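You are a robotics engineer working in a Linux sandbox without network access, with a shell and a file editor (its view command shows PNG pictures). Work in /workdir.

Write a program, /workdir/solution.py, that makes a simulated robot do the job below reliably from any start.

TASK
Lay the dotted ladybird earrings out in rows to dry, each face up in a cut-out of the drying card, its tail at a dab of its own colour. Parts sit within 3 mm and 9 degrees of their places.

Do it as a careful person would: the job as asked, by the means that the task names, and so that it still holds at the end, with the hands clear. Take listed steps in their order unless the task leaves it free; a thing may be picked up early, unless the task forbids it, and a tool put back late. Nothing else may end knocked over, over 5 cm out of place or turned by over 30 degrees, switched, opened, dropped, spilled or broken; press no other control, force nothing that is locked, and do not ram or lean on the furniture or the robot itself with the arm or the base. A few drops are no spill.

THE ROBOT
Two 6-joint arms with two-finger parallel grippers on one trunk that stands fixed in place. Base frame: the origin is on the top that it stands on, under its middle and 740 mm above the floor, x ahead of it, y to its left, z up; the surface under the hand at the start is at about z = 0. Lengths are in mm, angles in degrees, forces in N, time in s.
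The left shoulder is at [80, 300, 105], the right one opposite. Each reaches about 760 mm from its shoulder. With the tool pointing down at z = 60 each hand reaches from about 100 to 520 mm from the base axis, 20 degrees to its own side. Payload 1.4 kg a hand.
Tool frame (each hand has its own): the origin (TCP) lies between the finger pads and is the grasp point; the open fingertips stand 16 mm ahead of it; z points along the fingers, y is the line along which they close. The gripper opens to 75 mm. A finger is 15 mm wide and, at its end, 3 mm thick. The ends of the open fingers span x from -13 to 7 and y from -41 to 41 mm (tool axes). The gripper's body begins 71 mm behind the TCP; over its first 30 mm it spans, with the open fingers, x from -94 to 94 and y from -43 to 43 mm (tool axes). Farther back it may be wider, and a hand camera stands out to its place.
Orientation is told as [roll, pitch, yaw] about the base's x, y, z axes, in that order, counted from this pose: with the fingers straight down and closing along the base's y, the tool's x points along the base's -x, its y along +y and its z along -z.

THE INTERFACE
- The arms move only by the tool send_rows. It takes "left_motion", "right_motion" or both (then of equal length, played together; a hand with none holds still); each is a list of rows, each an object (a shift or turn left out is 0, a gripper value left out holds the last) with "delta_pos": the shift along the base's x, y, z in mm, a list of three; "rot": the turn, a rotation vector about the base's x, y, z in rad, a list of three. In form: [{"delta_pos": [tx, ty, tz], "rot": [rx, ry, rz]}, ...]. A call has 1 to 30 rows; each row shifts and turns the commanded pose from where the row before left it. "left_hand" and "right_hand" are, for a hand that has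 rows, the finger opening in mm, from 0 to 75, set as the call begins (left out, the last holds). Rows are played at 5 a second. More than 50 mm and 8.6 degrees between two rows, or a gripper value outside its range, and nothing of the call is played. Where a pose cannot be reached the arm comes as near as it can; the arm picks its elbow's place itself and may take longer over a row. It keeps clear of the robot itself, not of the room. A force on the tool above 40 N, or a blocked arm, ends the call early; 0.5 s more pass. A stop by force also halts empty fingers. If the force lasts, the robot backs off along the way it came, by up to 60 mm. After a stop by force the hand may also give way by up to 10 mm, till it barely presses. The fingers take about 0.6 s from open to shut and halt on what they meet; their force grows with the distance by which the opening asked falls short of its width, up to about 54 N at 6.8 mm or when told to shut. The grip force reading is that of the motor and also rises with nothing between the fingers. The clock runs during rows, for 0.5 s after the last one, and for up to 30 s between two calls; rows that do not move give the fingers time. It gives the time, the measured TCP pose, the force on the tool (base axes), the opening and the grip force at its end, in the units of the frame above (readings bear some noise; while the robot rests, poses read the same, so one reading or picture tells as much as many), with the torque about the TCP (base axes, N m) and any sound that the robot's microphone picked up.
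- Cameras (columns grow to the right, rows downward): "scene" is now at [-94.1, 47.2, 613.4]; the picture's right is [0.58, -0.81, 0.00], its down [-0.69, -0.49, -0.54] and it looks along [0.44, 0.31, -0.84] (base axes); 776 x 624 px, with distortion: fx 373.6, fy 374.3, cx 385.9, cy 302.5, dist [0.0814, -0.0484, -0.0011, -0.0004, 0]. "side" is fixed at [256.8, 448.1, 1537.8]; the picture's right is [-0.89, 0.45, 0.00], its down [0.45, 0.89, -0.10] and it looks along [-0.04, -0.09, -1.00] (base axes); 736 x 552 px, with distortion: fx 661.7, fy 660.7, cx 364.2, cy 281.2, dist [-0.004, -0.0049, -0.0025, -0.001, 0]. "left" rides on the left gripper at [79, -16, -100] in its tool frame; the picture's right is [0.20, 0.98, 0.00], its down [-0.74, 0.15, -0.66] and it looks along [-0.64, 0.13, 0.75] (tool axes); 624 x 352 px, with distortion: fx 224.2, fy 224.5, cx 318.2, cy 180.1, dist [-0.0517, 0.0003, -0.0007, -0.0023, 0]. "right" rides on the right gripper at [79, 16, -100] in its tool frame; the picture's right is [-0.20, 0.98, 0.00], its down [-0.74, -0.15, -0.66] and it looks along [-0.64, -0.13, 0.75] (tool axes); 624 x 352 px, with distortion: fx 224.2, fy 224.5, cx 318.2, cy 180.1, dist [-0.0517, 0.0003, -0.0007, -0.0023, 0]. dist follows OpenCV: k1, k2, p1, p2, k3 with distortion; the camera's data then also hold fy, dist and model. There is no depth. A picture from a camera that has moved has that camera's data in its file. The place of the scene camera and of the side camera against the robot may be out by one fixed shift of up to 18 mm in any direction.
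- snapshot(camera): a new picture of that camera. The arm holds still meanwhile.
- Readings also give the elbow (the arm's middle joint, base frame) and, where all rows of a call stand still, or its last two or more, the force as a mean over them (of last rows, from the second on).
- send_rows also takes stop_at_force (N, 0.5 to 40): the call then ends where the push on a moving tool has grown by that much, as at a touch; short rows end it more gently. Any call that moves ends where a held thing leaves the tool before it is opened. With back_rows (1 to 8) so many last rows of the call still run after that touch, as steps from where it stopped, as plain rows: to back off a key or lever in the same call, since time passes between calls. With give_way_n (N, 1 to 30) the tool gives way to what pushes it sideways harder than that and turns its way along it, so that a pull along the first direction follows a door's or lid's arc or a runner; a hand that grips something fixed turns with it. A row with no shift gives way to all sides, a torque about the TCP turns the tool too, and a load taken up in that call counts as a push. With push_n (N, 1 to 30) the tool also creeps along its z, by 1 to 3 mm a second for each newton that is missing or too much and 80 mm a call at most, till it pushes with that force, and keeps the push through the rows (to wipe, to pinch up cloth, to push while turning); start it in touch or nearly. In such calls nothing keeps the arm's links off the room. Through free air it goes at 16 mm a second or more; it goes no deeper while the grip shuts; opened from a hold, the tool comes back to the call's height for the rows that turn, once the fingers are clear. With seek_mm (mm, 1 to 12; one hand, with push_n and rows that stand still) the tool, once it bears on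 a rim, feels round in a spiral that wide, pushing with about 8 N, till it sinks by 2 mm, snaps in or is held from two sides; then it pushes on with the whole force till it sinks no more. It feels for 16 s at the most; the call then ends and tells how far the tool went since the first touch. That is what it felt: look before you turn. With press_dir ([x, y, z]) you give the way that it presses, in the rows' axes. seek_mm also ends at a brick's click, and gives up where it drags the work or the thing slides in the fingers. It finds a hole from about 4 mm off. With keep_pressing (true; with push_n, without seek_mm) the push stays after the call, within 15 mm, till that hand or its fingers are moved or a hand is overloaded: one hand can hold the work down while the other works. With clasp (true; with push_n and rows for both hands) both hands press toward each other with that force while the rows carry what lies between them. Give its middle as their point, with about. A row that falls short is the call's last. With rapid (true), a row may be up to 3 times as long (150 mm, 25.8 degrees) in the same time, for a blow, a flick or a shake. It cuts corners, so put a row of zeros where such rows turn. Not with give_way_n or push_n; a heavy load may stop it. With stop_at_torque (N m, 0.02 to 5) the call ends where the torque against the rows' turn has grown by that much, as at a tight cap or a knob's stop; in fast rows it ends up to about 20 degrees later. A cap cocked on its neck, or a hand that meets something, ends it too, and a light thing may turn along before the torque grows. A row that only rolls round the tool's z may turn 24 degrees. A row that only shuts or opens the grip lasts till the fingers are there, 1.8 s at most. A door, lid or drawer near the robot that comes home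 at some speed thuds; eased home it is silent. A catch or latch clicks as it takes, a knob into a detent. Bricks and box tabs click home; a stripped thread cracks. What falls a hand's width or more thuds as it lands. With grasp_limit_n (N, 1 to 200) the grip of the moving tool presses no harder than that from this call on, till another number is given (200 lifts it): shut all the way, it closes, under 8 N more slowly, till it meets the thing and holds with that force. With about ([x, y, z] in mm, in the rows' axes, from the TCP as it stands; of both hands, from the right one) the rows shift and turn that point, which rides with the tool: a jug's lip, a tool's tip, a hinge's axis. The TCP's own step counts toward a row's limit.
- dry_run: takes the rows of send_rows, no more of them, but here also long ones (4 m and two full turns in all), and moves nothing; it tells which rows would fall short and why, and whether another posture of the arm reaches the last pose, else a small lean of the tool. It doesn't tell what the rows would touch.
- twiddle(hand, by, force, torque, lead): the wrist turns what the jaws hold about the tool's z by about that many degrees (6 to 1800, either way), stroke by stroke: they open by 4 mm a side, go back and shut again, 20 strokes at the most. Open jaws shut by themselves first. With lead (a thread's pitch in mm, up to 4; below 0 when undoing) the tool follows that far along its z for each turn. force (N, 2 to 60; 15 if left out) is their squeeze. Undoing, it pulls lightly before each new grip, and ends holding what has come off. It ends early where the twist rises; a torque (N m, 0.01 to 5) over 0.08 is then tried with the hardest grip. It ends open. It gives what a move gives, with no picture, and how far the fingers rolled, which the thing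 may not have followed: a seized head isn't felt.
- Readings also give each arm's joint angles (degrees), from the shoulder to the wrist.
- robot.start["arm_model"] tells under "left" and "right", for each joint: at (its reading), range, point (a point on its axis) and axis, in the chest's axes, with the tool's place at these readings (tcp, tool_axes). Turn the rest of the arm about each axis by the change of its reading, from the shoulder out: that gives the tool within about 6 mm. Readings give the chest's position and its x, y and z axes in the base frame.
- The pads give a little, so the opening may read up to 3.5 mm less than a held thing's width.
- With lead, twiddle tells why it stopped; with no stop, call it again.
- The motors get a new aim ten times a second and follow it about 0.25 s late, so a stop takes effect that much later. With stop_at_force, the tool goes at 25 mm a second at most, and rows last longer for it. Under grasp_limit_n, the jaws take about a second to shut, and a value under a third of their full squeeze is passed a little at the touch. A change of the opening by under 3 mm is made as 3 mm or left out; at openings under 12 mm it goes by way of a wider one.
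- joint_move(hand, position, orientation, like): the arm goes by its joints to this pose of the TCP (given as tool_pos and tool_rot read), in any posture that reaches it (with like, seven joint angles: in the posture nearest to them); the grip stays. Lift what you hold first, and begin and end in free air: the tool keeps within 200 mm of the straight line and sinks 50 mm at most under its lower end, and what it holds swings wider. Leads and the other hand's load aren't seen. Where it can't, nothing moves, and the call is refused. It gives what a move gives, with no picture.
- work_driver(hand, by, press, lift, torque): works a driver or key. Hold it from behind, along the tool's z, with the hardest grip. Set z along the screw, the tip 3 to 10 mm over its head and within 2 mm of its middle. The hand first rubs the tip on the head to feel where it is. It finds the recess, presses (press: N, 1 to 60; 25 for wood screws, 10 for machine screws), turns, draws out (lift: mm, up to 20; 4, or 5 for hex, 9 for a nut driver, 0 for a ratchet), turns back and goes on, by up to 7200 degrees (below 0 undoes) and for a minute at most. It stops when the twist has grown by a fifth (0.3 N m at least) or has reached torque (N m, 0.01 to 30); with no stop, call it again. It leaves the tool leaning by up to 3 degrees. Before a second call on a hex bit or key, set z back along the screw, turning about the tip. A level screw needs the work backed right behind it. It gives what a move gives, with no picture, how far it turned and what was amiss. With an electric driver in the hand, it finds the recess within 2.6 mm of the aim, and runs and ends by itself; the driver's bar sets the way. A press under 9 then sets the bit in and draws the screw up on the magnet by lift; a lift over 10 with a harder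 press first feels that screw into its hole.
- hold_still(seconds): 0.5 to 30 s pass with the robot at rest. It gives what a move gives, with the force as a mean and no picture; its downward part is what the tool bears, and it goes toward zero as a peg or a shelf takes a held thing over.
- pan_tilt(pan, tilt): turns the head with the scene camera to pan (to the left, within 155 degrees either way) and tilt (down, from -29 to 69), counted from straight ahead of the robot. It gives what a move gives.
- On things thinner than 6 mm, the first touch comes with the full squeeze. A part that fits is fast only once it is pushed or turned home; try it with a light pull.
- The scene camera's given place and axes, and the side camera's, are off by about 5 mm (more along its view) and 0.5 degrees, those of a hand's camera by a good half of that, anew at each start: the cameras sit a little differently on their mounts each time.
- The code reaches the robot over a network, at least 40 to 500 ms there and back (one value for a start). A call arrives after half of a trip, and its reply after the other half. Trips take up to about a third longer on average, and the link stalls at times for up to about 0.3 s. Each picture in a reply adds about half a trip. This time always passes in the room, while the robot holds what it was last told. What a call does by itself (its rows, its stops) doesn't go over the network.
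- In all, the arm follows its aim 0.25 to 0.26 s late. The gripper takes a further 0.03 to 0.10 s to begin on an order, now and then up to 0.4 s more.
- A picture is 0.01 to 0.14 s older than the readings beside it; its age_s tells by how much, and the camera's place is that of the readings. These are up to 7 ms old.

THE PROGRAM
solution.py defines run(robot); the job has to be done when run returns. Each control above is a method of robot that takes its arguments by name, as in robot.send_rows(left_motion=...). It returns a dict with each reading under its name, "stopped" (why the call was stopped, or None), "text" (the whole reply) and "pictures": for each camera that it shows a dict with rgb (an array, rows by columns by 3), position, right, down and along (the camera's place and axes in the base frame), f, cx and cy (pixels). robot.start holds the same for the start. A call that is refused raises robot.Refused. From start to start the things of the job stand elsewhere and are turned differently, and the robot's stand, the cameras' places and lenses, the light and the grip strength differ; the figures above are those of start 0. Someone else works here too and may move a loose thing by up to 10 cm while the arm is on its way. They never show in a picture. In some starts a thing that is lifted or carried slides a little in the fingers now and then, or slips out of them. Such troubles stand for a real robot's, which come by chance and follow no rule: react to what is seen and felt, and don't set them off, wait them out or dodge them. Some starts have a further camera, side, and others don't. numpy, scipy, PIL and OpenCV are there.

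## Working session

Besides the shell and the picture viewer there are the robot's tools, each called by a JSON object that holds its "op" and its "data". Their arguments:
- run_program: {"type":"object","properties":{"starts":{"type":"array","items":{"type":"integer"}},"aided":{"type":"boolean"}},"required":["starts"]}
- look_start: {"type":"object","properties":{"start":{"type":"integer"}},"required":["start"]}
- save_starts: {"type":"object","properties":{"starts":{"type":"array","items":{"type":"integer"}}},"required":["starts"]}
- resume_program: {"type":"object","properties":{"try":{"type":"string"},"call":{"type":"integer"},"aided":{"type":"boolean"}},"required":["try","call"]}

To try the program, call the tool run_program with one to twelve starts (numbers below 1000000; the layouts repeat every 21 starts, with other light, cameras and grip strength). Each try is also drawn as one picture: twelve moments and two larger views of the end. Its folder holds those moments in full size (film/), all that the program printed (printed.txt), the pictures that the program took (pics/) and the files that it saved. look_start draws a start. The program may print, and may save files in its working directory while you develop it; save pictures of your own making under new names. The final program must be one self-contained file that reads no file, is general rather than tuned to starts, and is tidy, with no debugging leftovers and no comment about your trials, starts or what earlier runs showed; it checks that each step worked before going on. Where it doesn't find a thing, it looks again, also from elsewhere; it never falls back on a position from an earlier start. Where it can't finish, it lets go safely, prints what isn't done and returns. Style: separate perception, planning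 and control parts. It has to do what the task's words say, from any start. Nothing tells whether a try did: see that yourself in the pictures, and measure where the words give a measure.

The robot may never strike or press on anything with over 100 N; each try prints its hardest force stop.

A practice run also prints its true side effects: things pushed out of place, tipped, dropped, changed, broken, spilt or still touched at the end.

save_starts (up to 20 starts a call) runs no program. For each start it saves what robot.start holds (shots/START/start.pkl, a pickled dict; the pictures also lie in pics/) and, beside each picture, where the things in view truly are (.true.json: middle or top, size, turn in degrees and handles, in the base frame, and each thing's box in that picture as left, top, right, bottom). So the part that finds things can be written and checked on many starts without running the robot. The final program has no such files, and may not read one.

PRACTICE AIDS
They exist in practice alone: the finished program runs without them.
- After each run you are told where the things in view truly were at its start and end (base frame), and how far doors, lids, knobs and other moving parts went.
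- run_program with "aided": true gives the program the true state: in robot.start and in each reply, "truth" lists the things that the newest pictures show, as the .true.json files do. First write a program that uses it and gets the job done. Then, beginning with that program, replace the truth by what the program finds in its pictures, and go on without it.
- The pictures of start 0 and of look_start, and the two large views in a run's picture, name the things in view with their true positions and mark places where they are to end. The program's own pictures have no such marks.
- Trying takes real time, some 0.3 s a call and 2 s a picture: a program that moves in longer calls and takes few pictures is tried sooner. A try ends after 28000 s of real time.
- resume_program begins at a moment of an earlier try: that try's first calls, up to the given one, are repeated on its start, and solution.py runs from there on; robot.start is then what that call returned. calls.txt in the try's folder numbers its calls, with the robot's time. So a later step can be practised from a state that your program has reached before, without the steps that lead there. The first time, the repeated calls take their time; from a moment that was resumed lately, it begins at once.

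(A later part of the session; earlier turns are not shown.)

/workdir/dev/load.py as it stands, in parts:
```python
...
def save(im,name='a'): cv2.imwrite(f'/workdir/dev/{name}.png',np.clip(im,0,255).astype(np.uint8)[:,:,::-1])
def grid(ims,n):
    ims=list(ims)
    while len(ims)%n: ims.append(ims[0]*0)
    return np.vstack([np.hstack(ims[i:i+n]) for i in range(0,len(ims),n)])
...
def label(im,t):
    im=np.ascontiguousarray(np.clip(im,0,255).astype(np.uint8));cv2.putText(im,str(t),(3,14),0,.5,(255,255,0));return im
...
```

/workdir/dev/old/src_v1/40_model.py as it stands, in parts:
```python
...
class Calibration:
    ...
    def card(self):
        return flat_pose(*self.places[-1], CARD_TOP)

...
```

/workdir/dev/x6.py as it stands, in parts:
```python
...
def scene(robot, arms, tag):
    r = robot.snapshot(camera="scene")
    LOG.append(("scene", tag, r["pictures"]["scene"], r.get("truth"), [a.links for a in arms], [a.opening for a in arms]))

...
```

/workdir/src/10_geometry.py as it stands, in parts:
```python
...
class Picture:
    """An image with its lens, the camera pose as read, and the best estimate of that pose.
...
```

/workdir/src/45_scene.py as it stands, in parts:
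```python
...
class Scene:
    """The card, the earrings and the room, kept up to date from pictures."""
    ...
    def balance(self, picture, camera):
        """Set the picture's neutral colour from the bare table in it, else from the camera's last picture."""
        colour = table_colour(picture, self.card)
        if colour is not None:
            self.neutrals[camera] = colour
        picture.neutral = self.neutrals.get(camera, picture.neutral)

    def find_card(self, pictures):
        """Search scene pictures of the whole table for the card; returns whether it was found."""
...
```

View /workdir/dev/a.png

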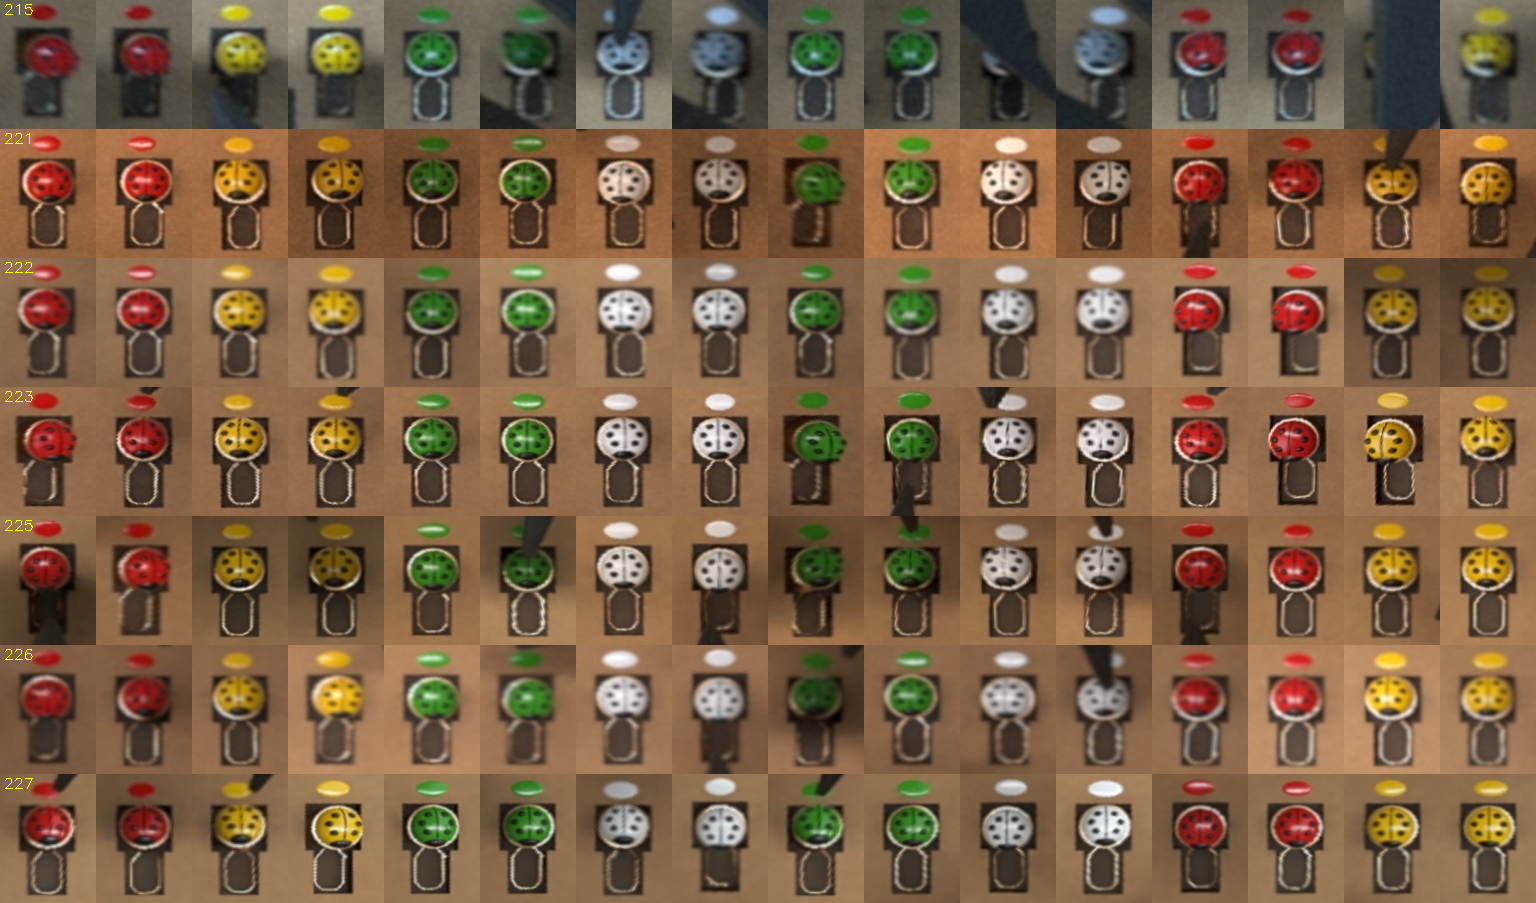

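{"op": "run_program", "data": {"starts": [228,229,230,231,232,233,234,235]}}

```text
start 228: the program ran to its end; ended at 1492 s after 810 calls; force stops 0; side effects: none; picture: runs/045_start228/film.png
truly, at the start (base frame, mm): drying card middle [332.0, -28.0, 6.0], turned -87.0 degrees; red ladybird earring middle [275.0, -233.0, 5.0], turned 90.0 degrees; red ladybird earring middle [224.0, -278.0, 5.0], turned 127.0 degrees; yellow ladybird earring middle [329.0, 283.0, 5.0], turned 29.0 degrees; yellow ladybird earring middle [225.0, 233.0, 5.0], turned -168.0 degrees; green ladybird earring middle [175.0, -204.0, 5.0], turned -167.0 degrees; green ladybird earring middle [326.0, 227.0, 5.0], turned -95.0 degrees; white ladybird earring middle [422.0, -231.0, 5.0], turned -56.0 degrees; white ladybird earring middle [439.0, 288.0, 5.0], turned -142.0 degrees; green ladybird earring middle [444.0, -372.0, 5.0], turned 67.0 degrees; green ladybird earring middle [112.0, 105.0, 5.0], turned 4.0 degrees; white ladybird earring middle [414.0, -280.0, 5.0], turned -87.0 degrees; white ladybird earring middle [390.0, 167.0, 5.0], turned 77.0 degrees; red ladybird earring middle [378.0, -346.0, 5.0], turned -69.0 degrees; red ladybird earring middle [346.0, -240.0, 5.0], turned 86.0 degrees; yellow ladybird earring middle [465.0, 223.0, 5.0], turned 29.0 degrees
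truly, at the end (base frame, mm): drying card middle [332.0, -28.0, 6.0], turned -87.0 degrees; red ladybird earring middle [304.0, -83.0, 13.0], turned -88.0 degrees; red ladybird earring middle [302.0, -47.0, 13.0], turned -87.0 degrees; yellow ladybird earring middle [306.0, -120.0, 13.0], turned -87.0 degrees; yellow ladybird earring middle [377.0, 28.0, 13.0], turned -87.0 degrees; green ladybird earring middle [382.0, -79.0, 13.0], turned -87.0 degrees; green ladybird earring middle [296.0, 96.0, 13.0], turned -88.0 degrees; white ladybird earring middle [386.0, -151.0, 13.0], turned -88.0 degrees; white ladybird earring middle [384.0, -115.0, 13.0], turned -87.0 degrees; green ladybird earring middle [380.0, -43.0, 13.0], turned -87.0 degrees; green ladybird earring middle [297.0, 61.0, 13.0], turned -88.0 degrees; white ladybird earring middle [301.0, -12.0, 13.0], turned -88.0 degrees; white ladybird earring middle [299.0, 25.0, 13.0], turned -87.0 degrees; red ladybird earring middle [373.0, 101.0, 13.0], turned -87.0 degrees; red ladybird earring middle [376.0, 65.0, 13.0], turned -87.0 degrees; yellow ladybird earring middle [379.0, -7.0, 13.0], turned -87.0 degrees
All earrings lie in their cut-outs.

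start 229: the program ran to its end; ended at 1297 s after 831 calls; force stops 0; side effects: none; picture: runs/045_start229/film.png
truly, at the start (base frame, mm): drying card middle [241.0, -42.0, 6.0], turned -101.0 degrees; red ladybird earring middle [265.0, -275.0, 5.0], turned -141.0 degrees; red ladybird earring middle [134.0, -337.0, 5.0], turned -93.0 degrees; yellow ladybird earring middle [264.0, 365.0, 5.0], turned 34.0 degrees; yellow ladybird earring middle [182.0, 266.0, 5.0], turned 83.0 degrees; green ladybird earring middle [52.0, -145.0, 5.0], turned 122.0 degrees; green ladybird earring middle [306.0, 290.0, 5.0], turned -103.0 degrees; white ladybird earring middle [423.0, -232.0, 5.0], turned -1.0 degrees; white ladybird earring middle [388.0, 280.0, 5.0], turned 126.0 degrees; green ladybird earring middle [496.0, -282.0, 5.0], turned 37.0 degrees; green ladybird earring middle [78.0, 52.0, 5.0], turned -146.0 degrees; white ladybird earring middle [355.0, -324.0, 5.0], turned 103.0 degrees; white ladybird earring middle [405.0, 125.0, 5.0], turned -78.0 degrees; red ladybird earring middle [278.0, -348.0, 5.0], turned -162.0 degrees; red ladybird earring middle [368.0, -254.0, 5.0], turned -69.0 degrees; yellow ladybird earring middle [378.0, 178.0, 5.0], turned -119.0 degrees
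truly, at the end (base frame, mm): drying card middle [241.0, -42.0, 6.0], turned -101.0 degrees; red ladybird earring middle [202.0, -90.0, 13.0], turned -101.0 degrees; red ladybird earring middle [312.0, 73.0, 13.0], turned -102.0 degrees; yellow ladybird earring middle [291.0, -34.0, 13.0], turned -101.0 degrees; yellow ladybird earring middle [195.0, -125.0, 13.0], turned -101.0 degrees; green ladybird earring middle [285.0, -69.0, 13.0], turned -101.0 degrees; green ladybird earring middle [234.0, 87.0, 13.0], turned -99.0 degrees; white ladybird earring middle [265.0, -175.0, 13.0], turned -100.0 degrees; white ladybird earring middle [222.0, 16.0, 13.0], turned -101.0 degrees; green ladybird earring middle [279.0, -104.0, 13.0], turned -101.0 degrees; green ladybird earring middle [228.0, 51.0, 13.0], turned -100.0 degrees; white ladybird earring middle [214.0, -19.0, 13.0], turned -100.0 degrees; white ladybird earring middle [271.0, -138.0, 13.0], turned -101.0 degrees; red ladybird earring middle [208.0, -54.0, 13.0], turned -101.0 degrees; red ladybird earring middle [305.0, 38.0, 13.0], turned -101.0 degrees; yellow ladybird earring middle [298.0, 2.0, 13.0], turned -100.0 degrees
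All earrings lie in their cut-outs.

start 230: the program ran to its end; ended at 1227 s after 750 calls; force stops 0; side effects: none; picture: runs/045_start230/film.png
truly, at the start (base frame, mm): drying card middle [239.0, -47.0, 6.0], turned 137.0 degrees; red ladybird earring middle [272.0, -282.0, 5.0], turned -129.0 degrees; red ladybird earring middle [179.0, -313.0, 5.0], turned -8.0 degrees; yellow ladybird earring middle [477.0, 189.0, 5.0], turned -91.0 degrees; yellow ladybird earring middle [53.0, 160.0, 5.0], turned -125.0 degrees; green ladybird earring middle [207.0, -249.0, 5.0], turned -127.0 degrees; green ladybird earring middle [230.0, 313.0, 5.0], turned -68.0 degrees; white ladybird earring middle [408.0, -269.0, 5.0], turned -56.0 degrees; white ladybird earring middle [395.0, 356.0, 5.0], turned 80.0 degrees; green ladybird earring middle [411.0, -314.0, 5.0], turned 87.0 degrees; green ladybird earring middle [208.0, 187.0, 5.0], turned 162.0 degrees; white ladybird earring middle [439.0, -368.0, 5.0], turned 9.0 degrees; white ladybird earring middle [379.0, 247.0, 5.0], turned -124.0 degrees; red ladybird earring middle [279.0, -343.0, 5.0], turned 154.0 degrees; red ladybird earring middle [335.0, -272.0, 5.0], turned -139.0 degrees; yellow ladybird earring middle [292.0, 240.0, 5.0], turned -76.0 degrees
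truly, at the end (base frame, mm): drying card middle [239.0, -47.0, 6.0], turned 137.0 degrees; red ladybird earring middle [298.0, -168.0, 13.0], turned 137.0 degrees; red ladybird earring middle [271.0, -144.0, 13.0], turned 137.0 degrees; yellow ladybird earring middle [219.0, -94.0, 13.0], turned 137.0 degrees; yellow ladybird earring middle [245.0, -119.0, 13.0], turned 137.0 degrees; green ladybird earring middle [324.0, -87.0, 13.0], turned 137.0 degrees; green ladybird earring middle [166.0, -45.0, 13.0], turned 136.0 degrees; white ladybird earring middle [142.0, -20.0, 13.0], turned 137.0 degrees; white ladybird earring middle [299.0, -63.0, 13.0], turned 136.0 degrees; green ladybird earring middle [351.0, -112.0, 13.0], turned 137.0 degrees; green ladybird earring middle [192.0, -70.0, 13.0], turned 136.0 degrees; white ladybird earring middle [114.0, 4.0, 13.0], turned 137.0 degrees; white ladybird earring middle [273.0, -38.0, 13.0], turned 137.0 degrees; red ladybird earring middle [246.0, -13.0, 13.0], turned 137.0 degrees; red ladybird earring middle [220.0, 12.0, 13.0], turned 137.0 degrees; yellow ladybird earring middle [194.0, 37.0, 13.0], turned 136.0 degrees
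All earrings lie in their cut-outs.

start 231: the program ran to its end; ended at 1033 s after 610 calls; force stops 0; side effects: none; picture: runs/045_start231/film.png
truly, at the start (base frame, mm): drying card middle [275.0, 360.0, 6.0], turned -90.0 degrees; red ladybird earring middle [198.0, 116.0, 5.0], turned -117.0 degrees; red ladybird earring middle [59.0, 149.0, 5.0], turned -59.0 degrees; yellow ladybird earring middle [227.0, 765.0, 5.0], turned 116.0 degrees; yellow ladybird earring middle [47.0, 627.0, 5.0], turned -42.0 degrees; green ladybird earring middle [148.0, 314.0, 5.0], turned -7.0 degrees; green ladybird earring middle [255.0, 647.0, 5.0], turned -103.0 degrees; white ladybird earring middle [406.0, 136.0, 5.0], turned -47.0 degrees; white ladybird earring middle [373.0, 674.0, 5.0], turned -73.0 degrees; green ladybird earring middle [371.0, 9.0, 5.0], turned -126.0 degrees; green ladybird earring middle [104.0, 599.0, 5.0], turned 157.0 degrees; white ladybird earring middle [341.0, 93.0, 5.0], turned -74.0 degrees; white ladybird earring middle [362.0, 627.0, 5.0], turned -87.0 degrees; red ladybird earring middle [271.0, 111.0, 5.0], turned 107.0 degrees; red ladybird earring middle [267.0, 160.0, 5.0], turned -121.0 degrees; yellow ladybird earring middle [418.0, 525.0, 5.0], turned 12.0 degrees
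truly, at the end (base frame, mm): drying card middle [275.0, 360.0, 6.0], turned -90.0 degrees; red ladybird earring middle [323.0, 486.0, 13.0], turned -90.0 degrees; red ladybird earring middle [245.0, 342.0, 13.0], turned -90.0 degrees; yellow ladybird earring middle [323.0, 415.0, 13.0], turned -89.0 degrees; yellow ladybird earring middle [245.0, 235.0, 13.0], turned -90.0 degrees; green ladybird earring middle [323.0, 342.0, 13.0], turned -90.0 degrees; white ladybird earring middle [244.0, 415.0, 13.0], turned -91.0 degrees; white ladybird earring middle [323.0, 234.0, 13.0], turned -90.0 degrees; green ladybird earring middle [323.0, 306.0, 13.0], turned -90.0 degrees; green ladybird earring middle [244.0, 450.0, 13.0], turned -90.0 degrees; white ladybird earring middle [245.0, 378.0, 13.0], turned -90.0 degrees; white ladybird earring middle [323.0, 270.0, 13.0], turned -90.0 degrees; red ladybird earring middle [245.0, 307.0, 13.0], turned -90.0 degrees; red ladybird earring middle [323.0, 450.0, 13.0], turned -90.0 degrees; yellow ladybird earring middle [324.0, 378.0, 13.0], turned -89.0 degrees; yellow ladybird earring middle [245.0, 270.0, 13.0], turned -90.0 degrees
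All earrings lie in their cut-outs.

start 232: the program ran to its end; ended at 1233 s after 778 calls; force stops 0; side effects: none; picture: runs/045_start232/film.png
truly, at the start (base frame, mm): drying card middle [263.0, 59.0, 6.0], turned -92.0 degrees; red ladybird earring middle [272.0, -143.0, 5.0], turned -135.0 degrees; red ladybird earring middle [178.0, -210.0, 5.0], turned 154.0 degrees; yellow ladybird earring middle [234.0, 367.0, 5.0], turned 129.0 degrees; green ladybird earring middle [120.0, -165.0, 5.0], turned 34.0 degrees; green ladybird earring middle [267.0, 431.0, 5.0], turned -128.0 degrees; white ladybird earring middle [396.0, -2.0, 5.0], turned 89.0 degrees; white ladybird earring middle [408.0, 364.0, 5.0], turned 107.0 degrees; green ladybird earring middle [441.0, -201.0, 5.0], turned -93.0 degrees; green ladybird earring middle [166.0, 285.0, 5.0], turned 144.0 degrees; white ladybird earring middle [413.0, -148.0, 5.0], turned 165.0 degrees; white ladybird earring middle [376.0, 265.0, 5.0], turned -87.0 degrees; red ladybird earring middle [314.0, -228.0, 5.0], turned -70.0 degrees; red ladybird earring middle [336.0, -171.0, 5.0], turned 43.0 degrees; yellow ladybird earring middle [388.0, 204.0, 5.0], turned -18.0 degrees; yellow ladybird earring middle [294.0, 298.0, 5.0], turned -58.0 degrees
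truly, at the end (base frame, mm): drying card middle [263.0, 59.0, 6.0], turned -92.0 degrees; red ladybird earring middle [314.0, 183.0, 13.0], turned -92.0 degrees; red ladybird earring middle [312.0, 148.0, 13.0], turned -91.0 degrees; yellow ladybird earring middle [229.0, -66.0, 13.0], turned -91.0 degrees; yellow ladybird earring middle [230.0, -31.0, 13.0], turned -92.0 degrees; green ladybird earring middle [309.0, 4.0, 13.0], turned -91.0 degrees; green ladybird earring middle [235.0, 149.0, 13.0], turned -91.0 degrees; white ladybird earring middle [233.0, 78.0, 13.0], turned -89.0 degrees; white ladybird earring middle [308.0, -68.0, 13.0], turned -92.0 degrees; green ladybird earring middle [309.0, 39.0, 13.0], turned -93.0 degrees; green ladybird earring middle [236.0, 185.0, 13.0], turned -92.0 degrees; white ladybird earring middle [308.0, -33.0, 13.0], turned -92.0 degrees; white ladybird earring middle [234.0, 113.0, 13.0], turned -92.0 degrees; red ladybird earring middle [232.0, 42.0, 13.0], turned -91.0 degrees; red ladybird earring middle [230.0, 6.0, 13.0], turned -91.0 degrees; yellow ladybird earring middle [311.0, 111.0, 13.0], turned -92.0 degrees
All earrings lie in their cut-outs.

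start 233: the program ran to its end; ended at 1370 s after 752 calls; force stops 0; side effects: none; picture: runs/045_start233/film.png
truly, at the start (base frame, mm): drying card middle [276.0, 6.0, 6.0], turned -87.0 degrees; red ladybird earring middle [281.0, -232.0, 5.0], turned -156.0 degrees; red ladybird earring middle [201.0, -222.0, 5.0], turned -40.0 degrees; yellow ladybird earring middle [314.0, 313.0, 5.0], turned -143.0 degrees; yellow ladybird earring middle [187.0, 252.0, 5.0], turned -157.0 degrees; green ladybird earring middle [91.0, -131.0, 5.0], turned -41.0 degrees; green ladybird earring middle [295.0, 420.0, 5.0], turned 77.0 degrees; white ladybird earring middle [429.0, -121.0, 5.0], turned -32.0 degrees; white ladybird earring middle [418.0, 248.0, 5.0], turned -78.0 degrees; green ladybird earring middle [476.0, -268.0, 5.0], turned -116.0 degrees; green ladybird earring middle [-29.0, 129.0, 5.0], turned 21.0 degrees; white ladybird earring middle [372.0, -310.0, 5.0], turned -89.0 degrees; white ladybird earring middle [338.0, 230.0, 5.0], turned 7.0 degrees; red ladybird earring middle [195.0, -295.0, 5.0], turned -110.0 degrees; red ladybird earring middle [388.0, -233.0, 5.0], turned 36.0 degrees; yellow ladybird earring middle [436.0, 31.0, 5.0], turned 144.0 degrees
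truly, at the end (base frame, mm): drying card middle [233.0, 35.0, 6.0], turned -87.0 degrees; red ladybird earring middle [275.0, 127.0, 13.0], turned -89.0 degrees; red ladybird earring middle [205.0, 15.0, 13.0], turned -87.0 degrees; yellow ladybird earring middle [208.0, -57.0, 13.0], turned -86.0 degrees; yellow ladybird earring middle [277.0, 91.0, 13.0], turned -87.0 degrees; green ladybird earring middle [284.0, -16.0, 13.0], turned -87.0 degrees; green ladybird earring middle [197.0, 123.0, 13.0], turned -88.0 degrees; white ladybird earring middle [287.0, -52.0, 13.0], turned -88.0 degrees; white ladybird earring middle [202.0, 50.0, 13.0], turned -87.0 degrees; green ladybird earring middle [282.0, 19.0, 13.0], turned -88.0 degrees; green ladybird earring middle [196.0, 159.0, 13.0], turned -86.0 degrees; white ladybird earring middle [289.0, -88.0, 13.0], turned -86.0 degrees; white ladybird earring middle [200.0, 87.0, 13.0], turned -86.0 degrees; red ladybird earring middle [206.0, -21.0, 13.0], turned -87.0 degrees; red ladybird earring middle [273.0, 163.0, 13.0], turned -86.0 degrees; yellow ladybird earring middle [211.0, -93.0, 13.0], turned -87.0 degrees
All earrings lie in their cut-outs.

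start 234: the program ran to its end; ended at 1129 s after 690 calls; force stops 0; side effects: none; picture: runs/045_start234/film.png
truly, at the start (base frame, mm): drying card middle [275.0, 160.0, 6.0], turned -90.0 degrees; red ladybird earring middle [263.0, -49.0, 5.0], turned -156.0 degrees; red ladybird earring middle [114.0, -178.0, 5.0], turned 77.0 degrees; yellow ladybird earring middle [405.0, 547.0, 5.0], turned 51.0 degrees; yellow ladybird earring middle [-10.0, 353.0, 5.0], turned -24.0 degrees; green ladybird earring middle [120.0, 115.0, 5.0], turned -148.0 degrees; green ladybird earring middle [231.0, 464.0, 5.0], turned 52.0 degrees; white ladybird earring middle [420.0, -45.0, 5.0], turned -32.0 degrees; white ladybird earring middle [352.0, 437.0, 5.0], turned -2.0 degrees; green ladybird earring middle [411.0, -109.0, 5.0], turned 121.0 degrees; green ladybird earring middle [132.0, 249.0, 5.0], turned 142.0 degrees; white ladybird earring middle [325.0, -164.0, 5.0], turned -13.0 degrees; white ladybird earring middle [423.0, 294.0, 5.0], turned -58.0 degrees; red ladybird earring middle [188.0, -168.0, 5.0], turned 124.0 degrees; red ladybird earring middle [319.0, -56.0, 5.0], turned -136.0 degrees; yellow ladybird earring middle [412.0, 368.0, 5.0], turned -73.0 degrees
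truly, at the end (base frame, mm): drying card middle [275.0, 160.0, 6.0], turned -90.0 degrees; red ladybird earring middle [244.0, 142.0, 13.0], turned -90.0 degrees; red ladybird earring middle [245.0, 106.0, 13.0], turned -91.0 degrees; yellow ladybird earring middle [323.0, 179.0, 13.0], turned -90.0 degrees; yellow ladybird earring middle [246.0, 70.0, 13.0], turned -90.0 degrees; green ladybird earring middle [245.0, 286.0, 13.0], turned -90.0 degrees; green ladybird earring middle [323.0, 142.0, 13.0], turned -89.0 degrees; white ladybird earring middle [323.0, 34.0, 13.0], turned -90.0 degrees; white ladybird earring middle [245.0, 214.0, 13.0], turned -90.0 degrees; green ladybird earring middle [323.0, 106.0, 13.0], turned -89.0 degrees; green ladybird earring middle [245.0, 250.0, 13.0], turned -90.0 degrees; white ladybird earring middle [322.0, 70.0, 13.0], turned -89.0 degrees; white ladybird earring middle [245.0, 178.0, 13.0], turned -90.0 degrees; red ladybird earring middle [322.0, 250.0, 13.0], turned -90.0 degrees; red ladybird earring middle [322.0, 286.0, 13.0], turned -90.0 degrees; yellow ladybird earring middle [322.0, 214.0, 13.0], turned -89.0 degrees
All earrings lie in their cut-outs.

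start 235: the program ran to its end; ended at 1660 s after 1011 calls; force stops 0; side effects: none; picture: runs/045_start235/film.png
truly, at the start (base frame, mm): drying card middle [242.0, 78.0, 6.0], turned 2.0 degrees; red ladybird earring middle [335.0, -57.0, 5.0], turned 175.0 degrees; red ladybird earring middle [68.0, -132.0, 5.0], turned -112.0 degrees; yellow ladybird earring middle [341.0, 392.0, 5.0], turned -149.0 degrees; yellow ladybird earring middle [125.0, 360.0, 5.0], turned 100.0 degrees; green ladybird earring middle [158.0, -71.0, 5.0], turned 166.0 degrees; green ladybird earring middle [270.0, 394.0, 5.0], turned -85.0 degrees; white ladybird earring middle [442.0, 15.0, 5.0], turned -171.0 degrees; white ladybird earring middle [410.0, 456.0, 5.0], turned -76.0 degrees; green ladybird earring middle [439.0, -160.0, 5.0], turned -140.0 degrees; green ladybird earring middle [296.0, 207.0, 5.0], turned 34.0 degrees; white ladybird earring middle [257.0, -155.0, 5.0], turned 5.0 degrees; white ladybird earring middle [231.0, 205.0, 5.0], turned -60.0 degrees; red ladybird earring middle [242.0, -229.0, 5.0], turned -63.0 degrees; red ladybird earring middle [361.0, -126.0, 5.0], turned 96.0 degrees; yellow ladybird earring middle [447.0, 285.0, 5.0], turned -99.0 degrees
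truly, at the end (base frame, mm): drying card middle [243.0, 78.0, 6.0], turned 2.0 degrees; red ladybird earring middle [152.0, 125.0, 13.0], turned 1.0 degrees; red ladybird earring middle [115.0, 124.0, 13.0], turned 1.0 degrees; yellow ladybird earring middle [223.0, 127.0, 13.0], turned 1.0 degrees; yellow ladybird earring middle [369.0, 51.0, 13.0], turned 1.0 degrees; green ladybird earring middle [117.0, 45.0, 13.0], turned 1.0 degrees; green ladybird earring middle [295.0, 128.0, 13.0], turned 1.0 degrees; white ladybird earring middle [367.0, 130.0, 13.0], turned 1.0 degrees; white ladybird earring middle [332.0, 129.0, 13.0], turned 0.0 degrees; green ladybird earring middle [154.0, 46.0, 13.0], turned 1.0 degrees; green ladybird earring middle [259.0, 126.0, 13.0], turned 1.0 degrees; white ladybird earring middle [189.0, 46.0, 13.0], turned 2.0 degrees; white ladybird earring middle [225.0, 48.0, 13.0], turned 1.0 degrees; red ladybird earring middle [297.0, 50.0, 13.0], turned 1.0 degrees; red ladybird earring middle [261.0, 49.0, 13.0], turned 2.0 degrees; yellow ladybird earring middle [333.0, 51.0, 13.0], turned 2.0 degrees
All earrings lie in their cut-outs.
```

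```bash
cd /workdir; python3 dev/slots.py 045 228 229 230 231 232 233 234 235; cp dev/a.png dev/b.png; python3 - <<'E'
exec(open('/workdir/dev/load.py').read())
num=lambda f:int(f.split('/')[-1].split('_')[0])
fs=sorted(glob.glob('/workdir/runs/044_start215/pics/*left.png'),key=num)[-4:]
T=[label(cv2.imread(f)[:,:,::-1],'215 '+f.split('/')[-1]) for f in fs[-2:]]
def load(f):
    data=json.load(open(f[:-4]+'.json'));data['rgb']=cv2.imread(f)[:,:,::-1];return Picture(data)
fs=sorted(glob.glob('/workdir/runs/045_start233/pics/*scene.png'),key=num)
last=None
for i in range(1,len(fs)-2,3):
    sc=Scene();G=[load(f) for f in fs[i:i+3]]
    for p in G: sc.balance(p,'scene')
    ok=sc.find_card(G);print(num(fs[i]),ok and sc.card[:2,3].round())
    if i>16: break
print([num(f) for f in sorted(glob.glob('/workdir/runs/045_start233/pics/*.png'),key=num)][:90])
save(grid(T,2))
E
head -70 runs/045_start233/calls.txt | cut -c1-80 | tail -62 | awk '{printf "%s; ", $0}' | cut -c1-2500
```

```text
14 [270.  -3.]
74 [226.  26.]
128 [226.  26.]
332 [226.  26.]
380 [226.  26.]
529 [226.  26.]
681 [226.  26.]
[0, 0, 0, 0, 14, 16, 18, 27, 31, 35, 38, 43, 47, 50, 55, 58, 62, 66, 74, 76, 78, 86, 89, 93, 96, 100, 103, 107, 110, 114, 117, 120, 128, 130, 132, 138, 141, 147, 150, 153, 157, 160, 163, 167, 172, 175, 179, 182, 184, 186, 188, 191, 193, 196, 199, 203, 208, 211, 215, 218, 220, 222, 224, 226, 228, 230, 233, 235, 237, 240, 243, 247, 252, 255, 260, 263, 265, 267, 269, 271, 273, 277, 280, 283, 288, 292, 305, 308, 313, 316]
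9 27.5 s pan_tilt; 10 27.8 s snapshot; 11 29.9 s pan_tilt; 12 30.2 s snapshot; 13 32.3 s pan_tilt; 14 32.6 s snapshot; 15 38.2 s joint_move; 16 43.7 s send_rows; 17 44.1 s dry_run; 18 51.0 s send_rows; 19 52.7 s send_rows; 20 53.1 s snapshot; 21 53.9 s dry_run; 22 58.0 s send_rows; 23 58.3 s snapshot; 24 59.0 s dry_run; 25 63.7 s send_rows; 26 64.0 s snapshot; 27 64.7 s dry_run; 28 68.7 s send_rows; 29 69.0 s snapshot; 30 69.7 s dry_run; 31 74.7 s send_rows; 32 75.1 s snapshot; 33 75.7 s dry_run; 34 79.9 s send_rows; 35 80.3 s snapshot; 36 80.9 s dry_run; 37 84.7 s send_rows; 38 85.0 s snapshot; 39 85.6 s dry_run; 40 90.8 s send_rows; 41 91.2 s snapshot; 42 91.8 s dry_run; 43 95.5 s send_rows; 44 95.8 s snapshot; 45 96.5 s dry_run; 46 100.1 s send_rows; 47 100.4 s snapshot; 48 101.2 s dry_run; 49 105.2 s send_rows; 50 105.6 s snapshot; 51 106.5 s dry_run; 52 113.0 s send_rows; 53 118.5 s send_rows; 54 119.9 s joint_move; 55 122.4 s pan_tilt; 56 122.8 s snapshot; 57 124.9 s pan_tilt; 58 125.2 s snapshot; 59 127.3 s pan_tilt; 60 127.6 s snapshot; 61 132.5 s joint_move; 62 137.9 s send_rows; 63 138.4 s dry_run; 64 145.4 s send_rows; 65 146.8 s send_rows; 66 147.2 s snapshot; 67 148.0 s dry_run; 68 151.7 s send_rows; 69 152.0 s snapshot; 70 152.8 s dry_run; 
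```

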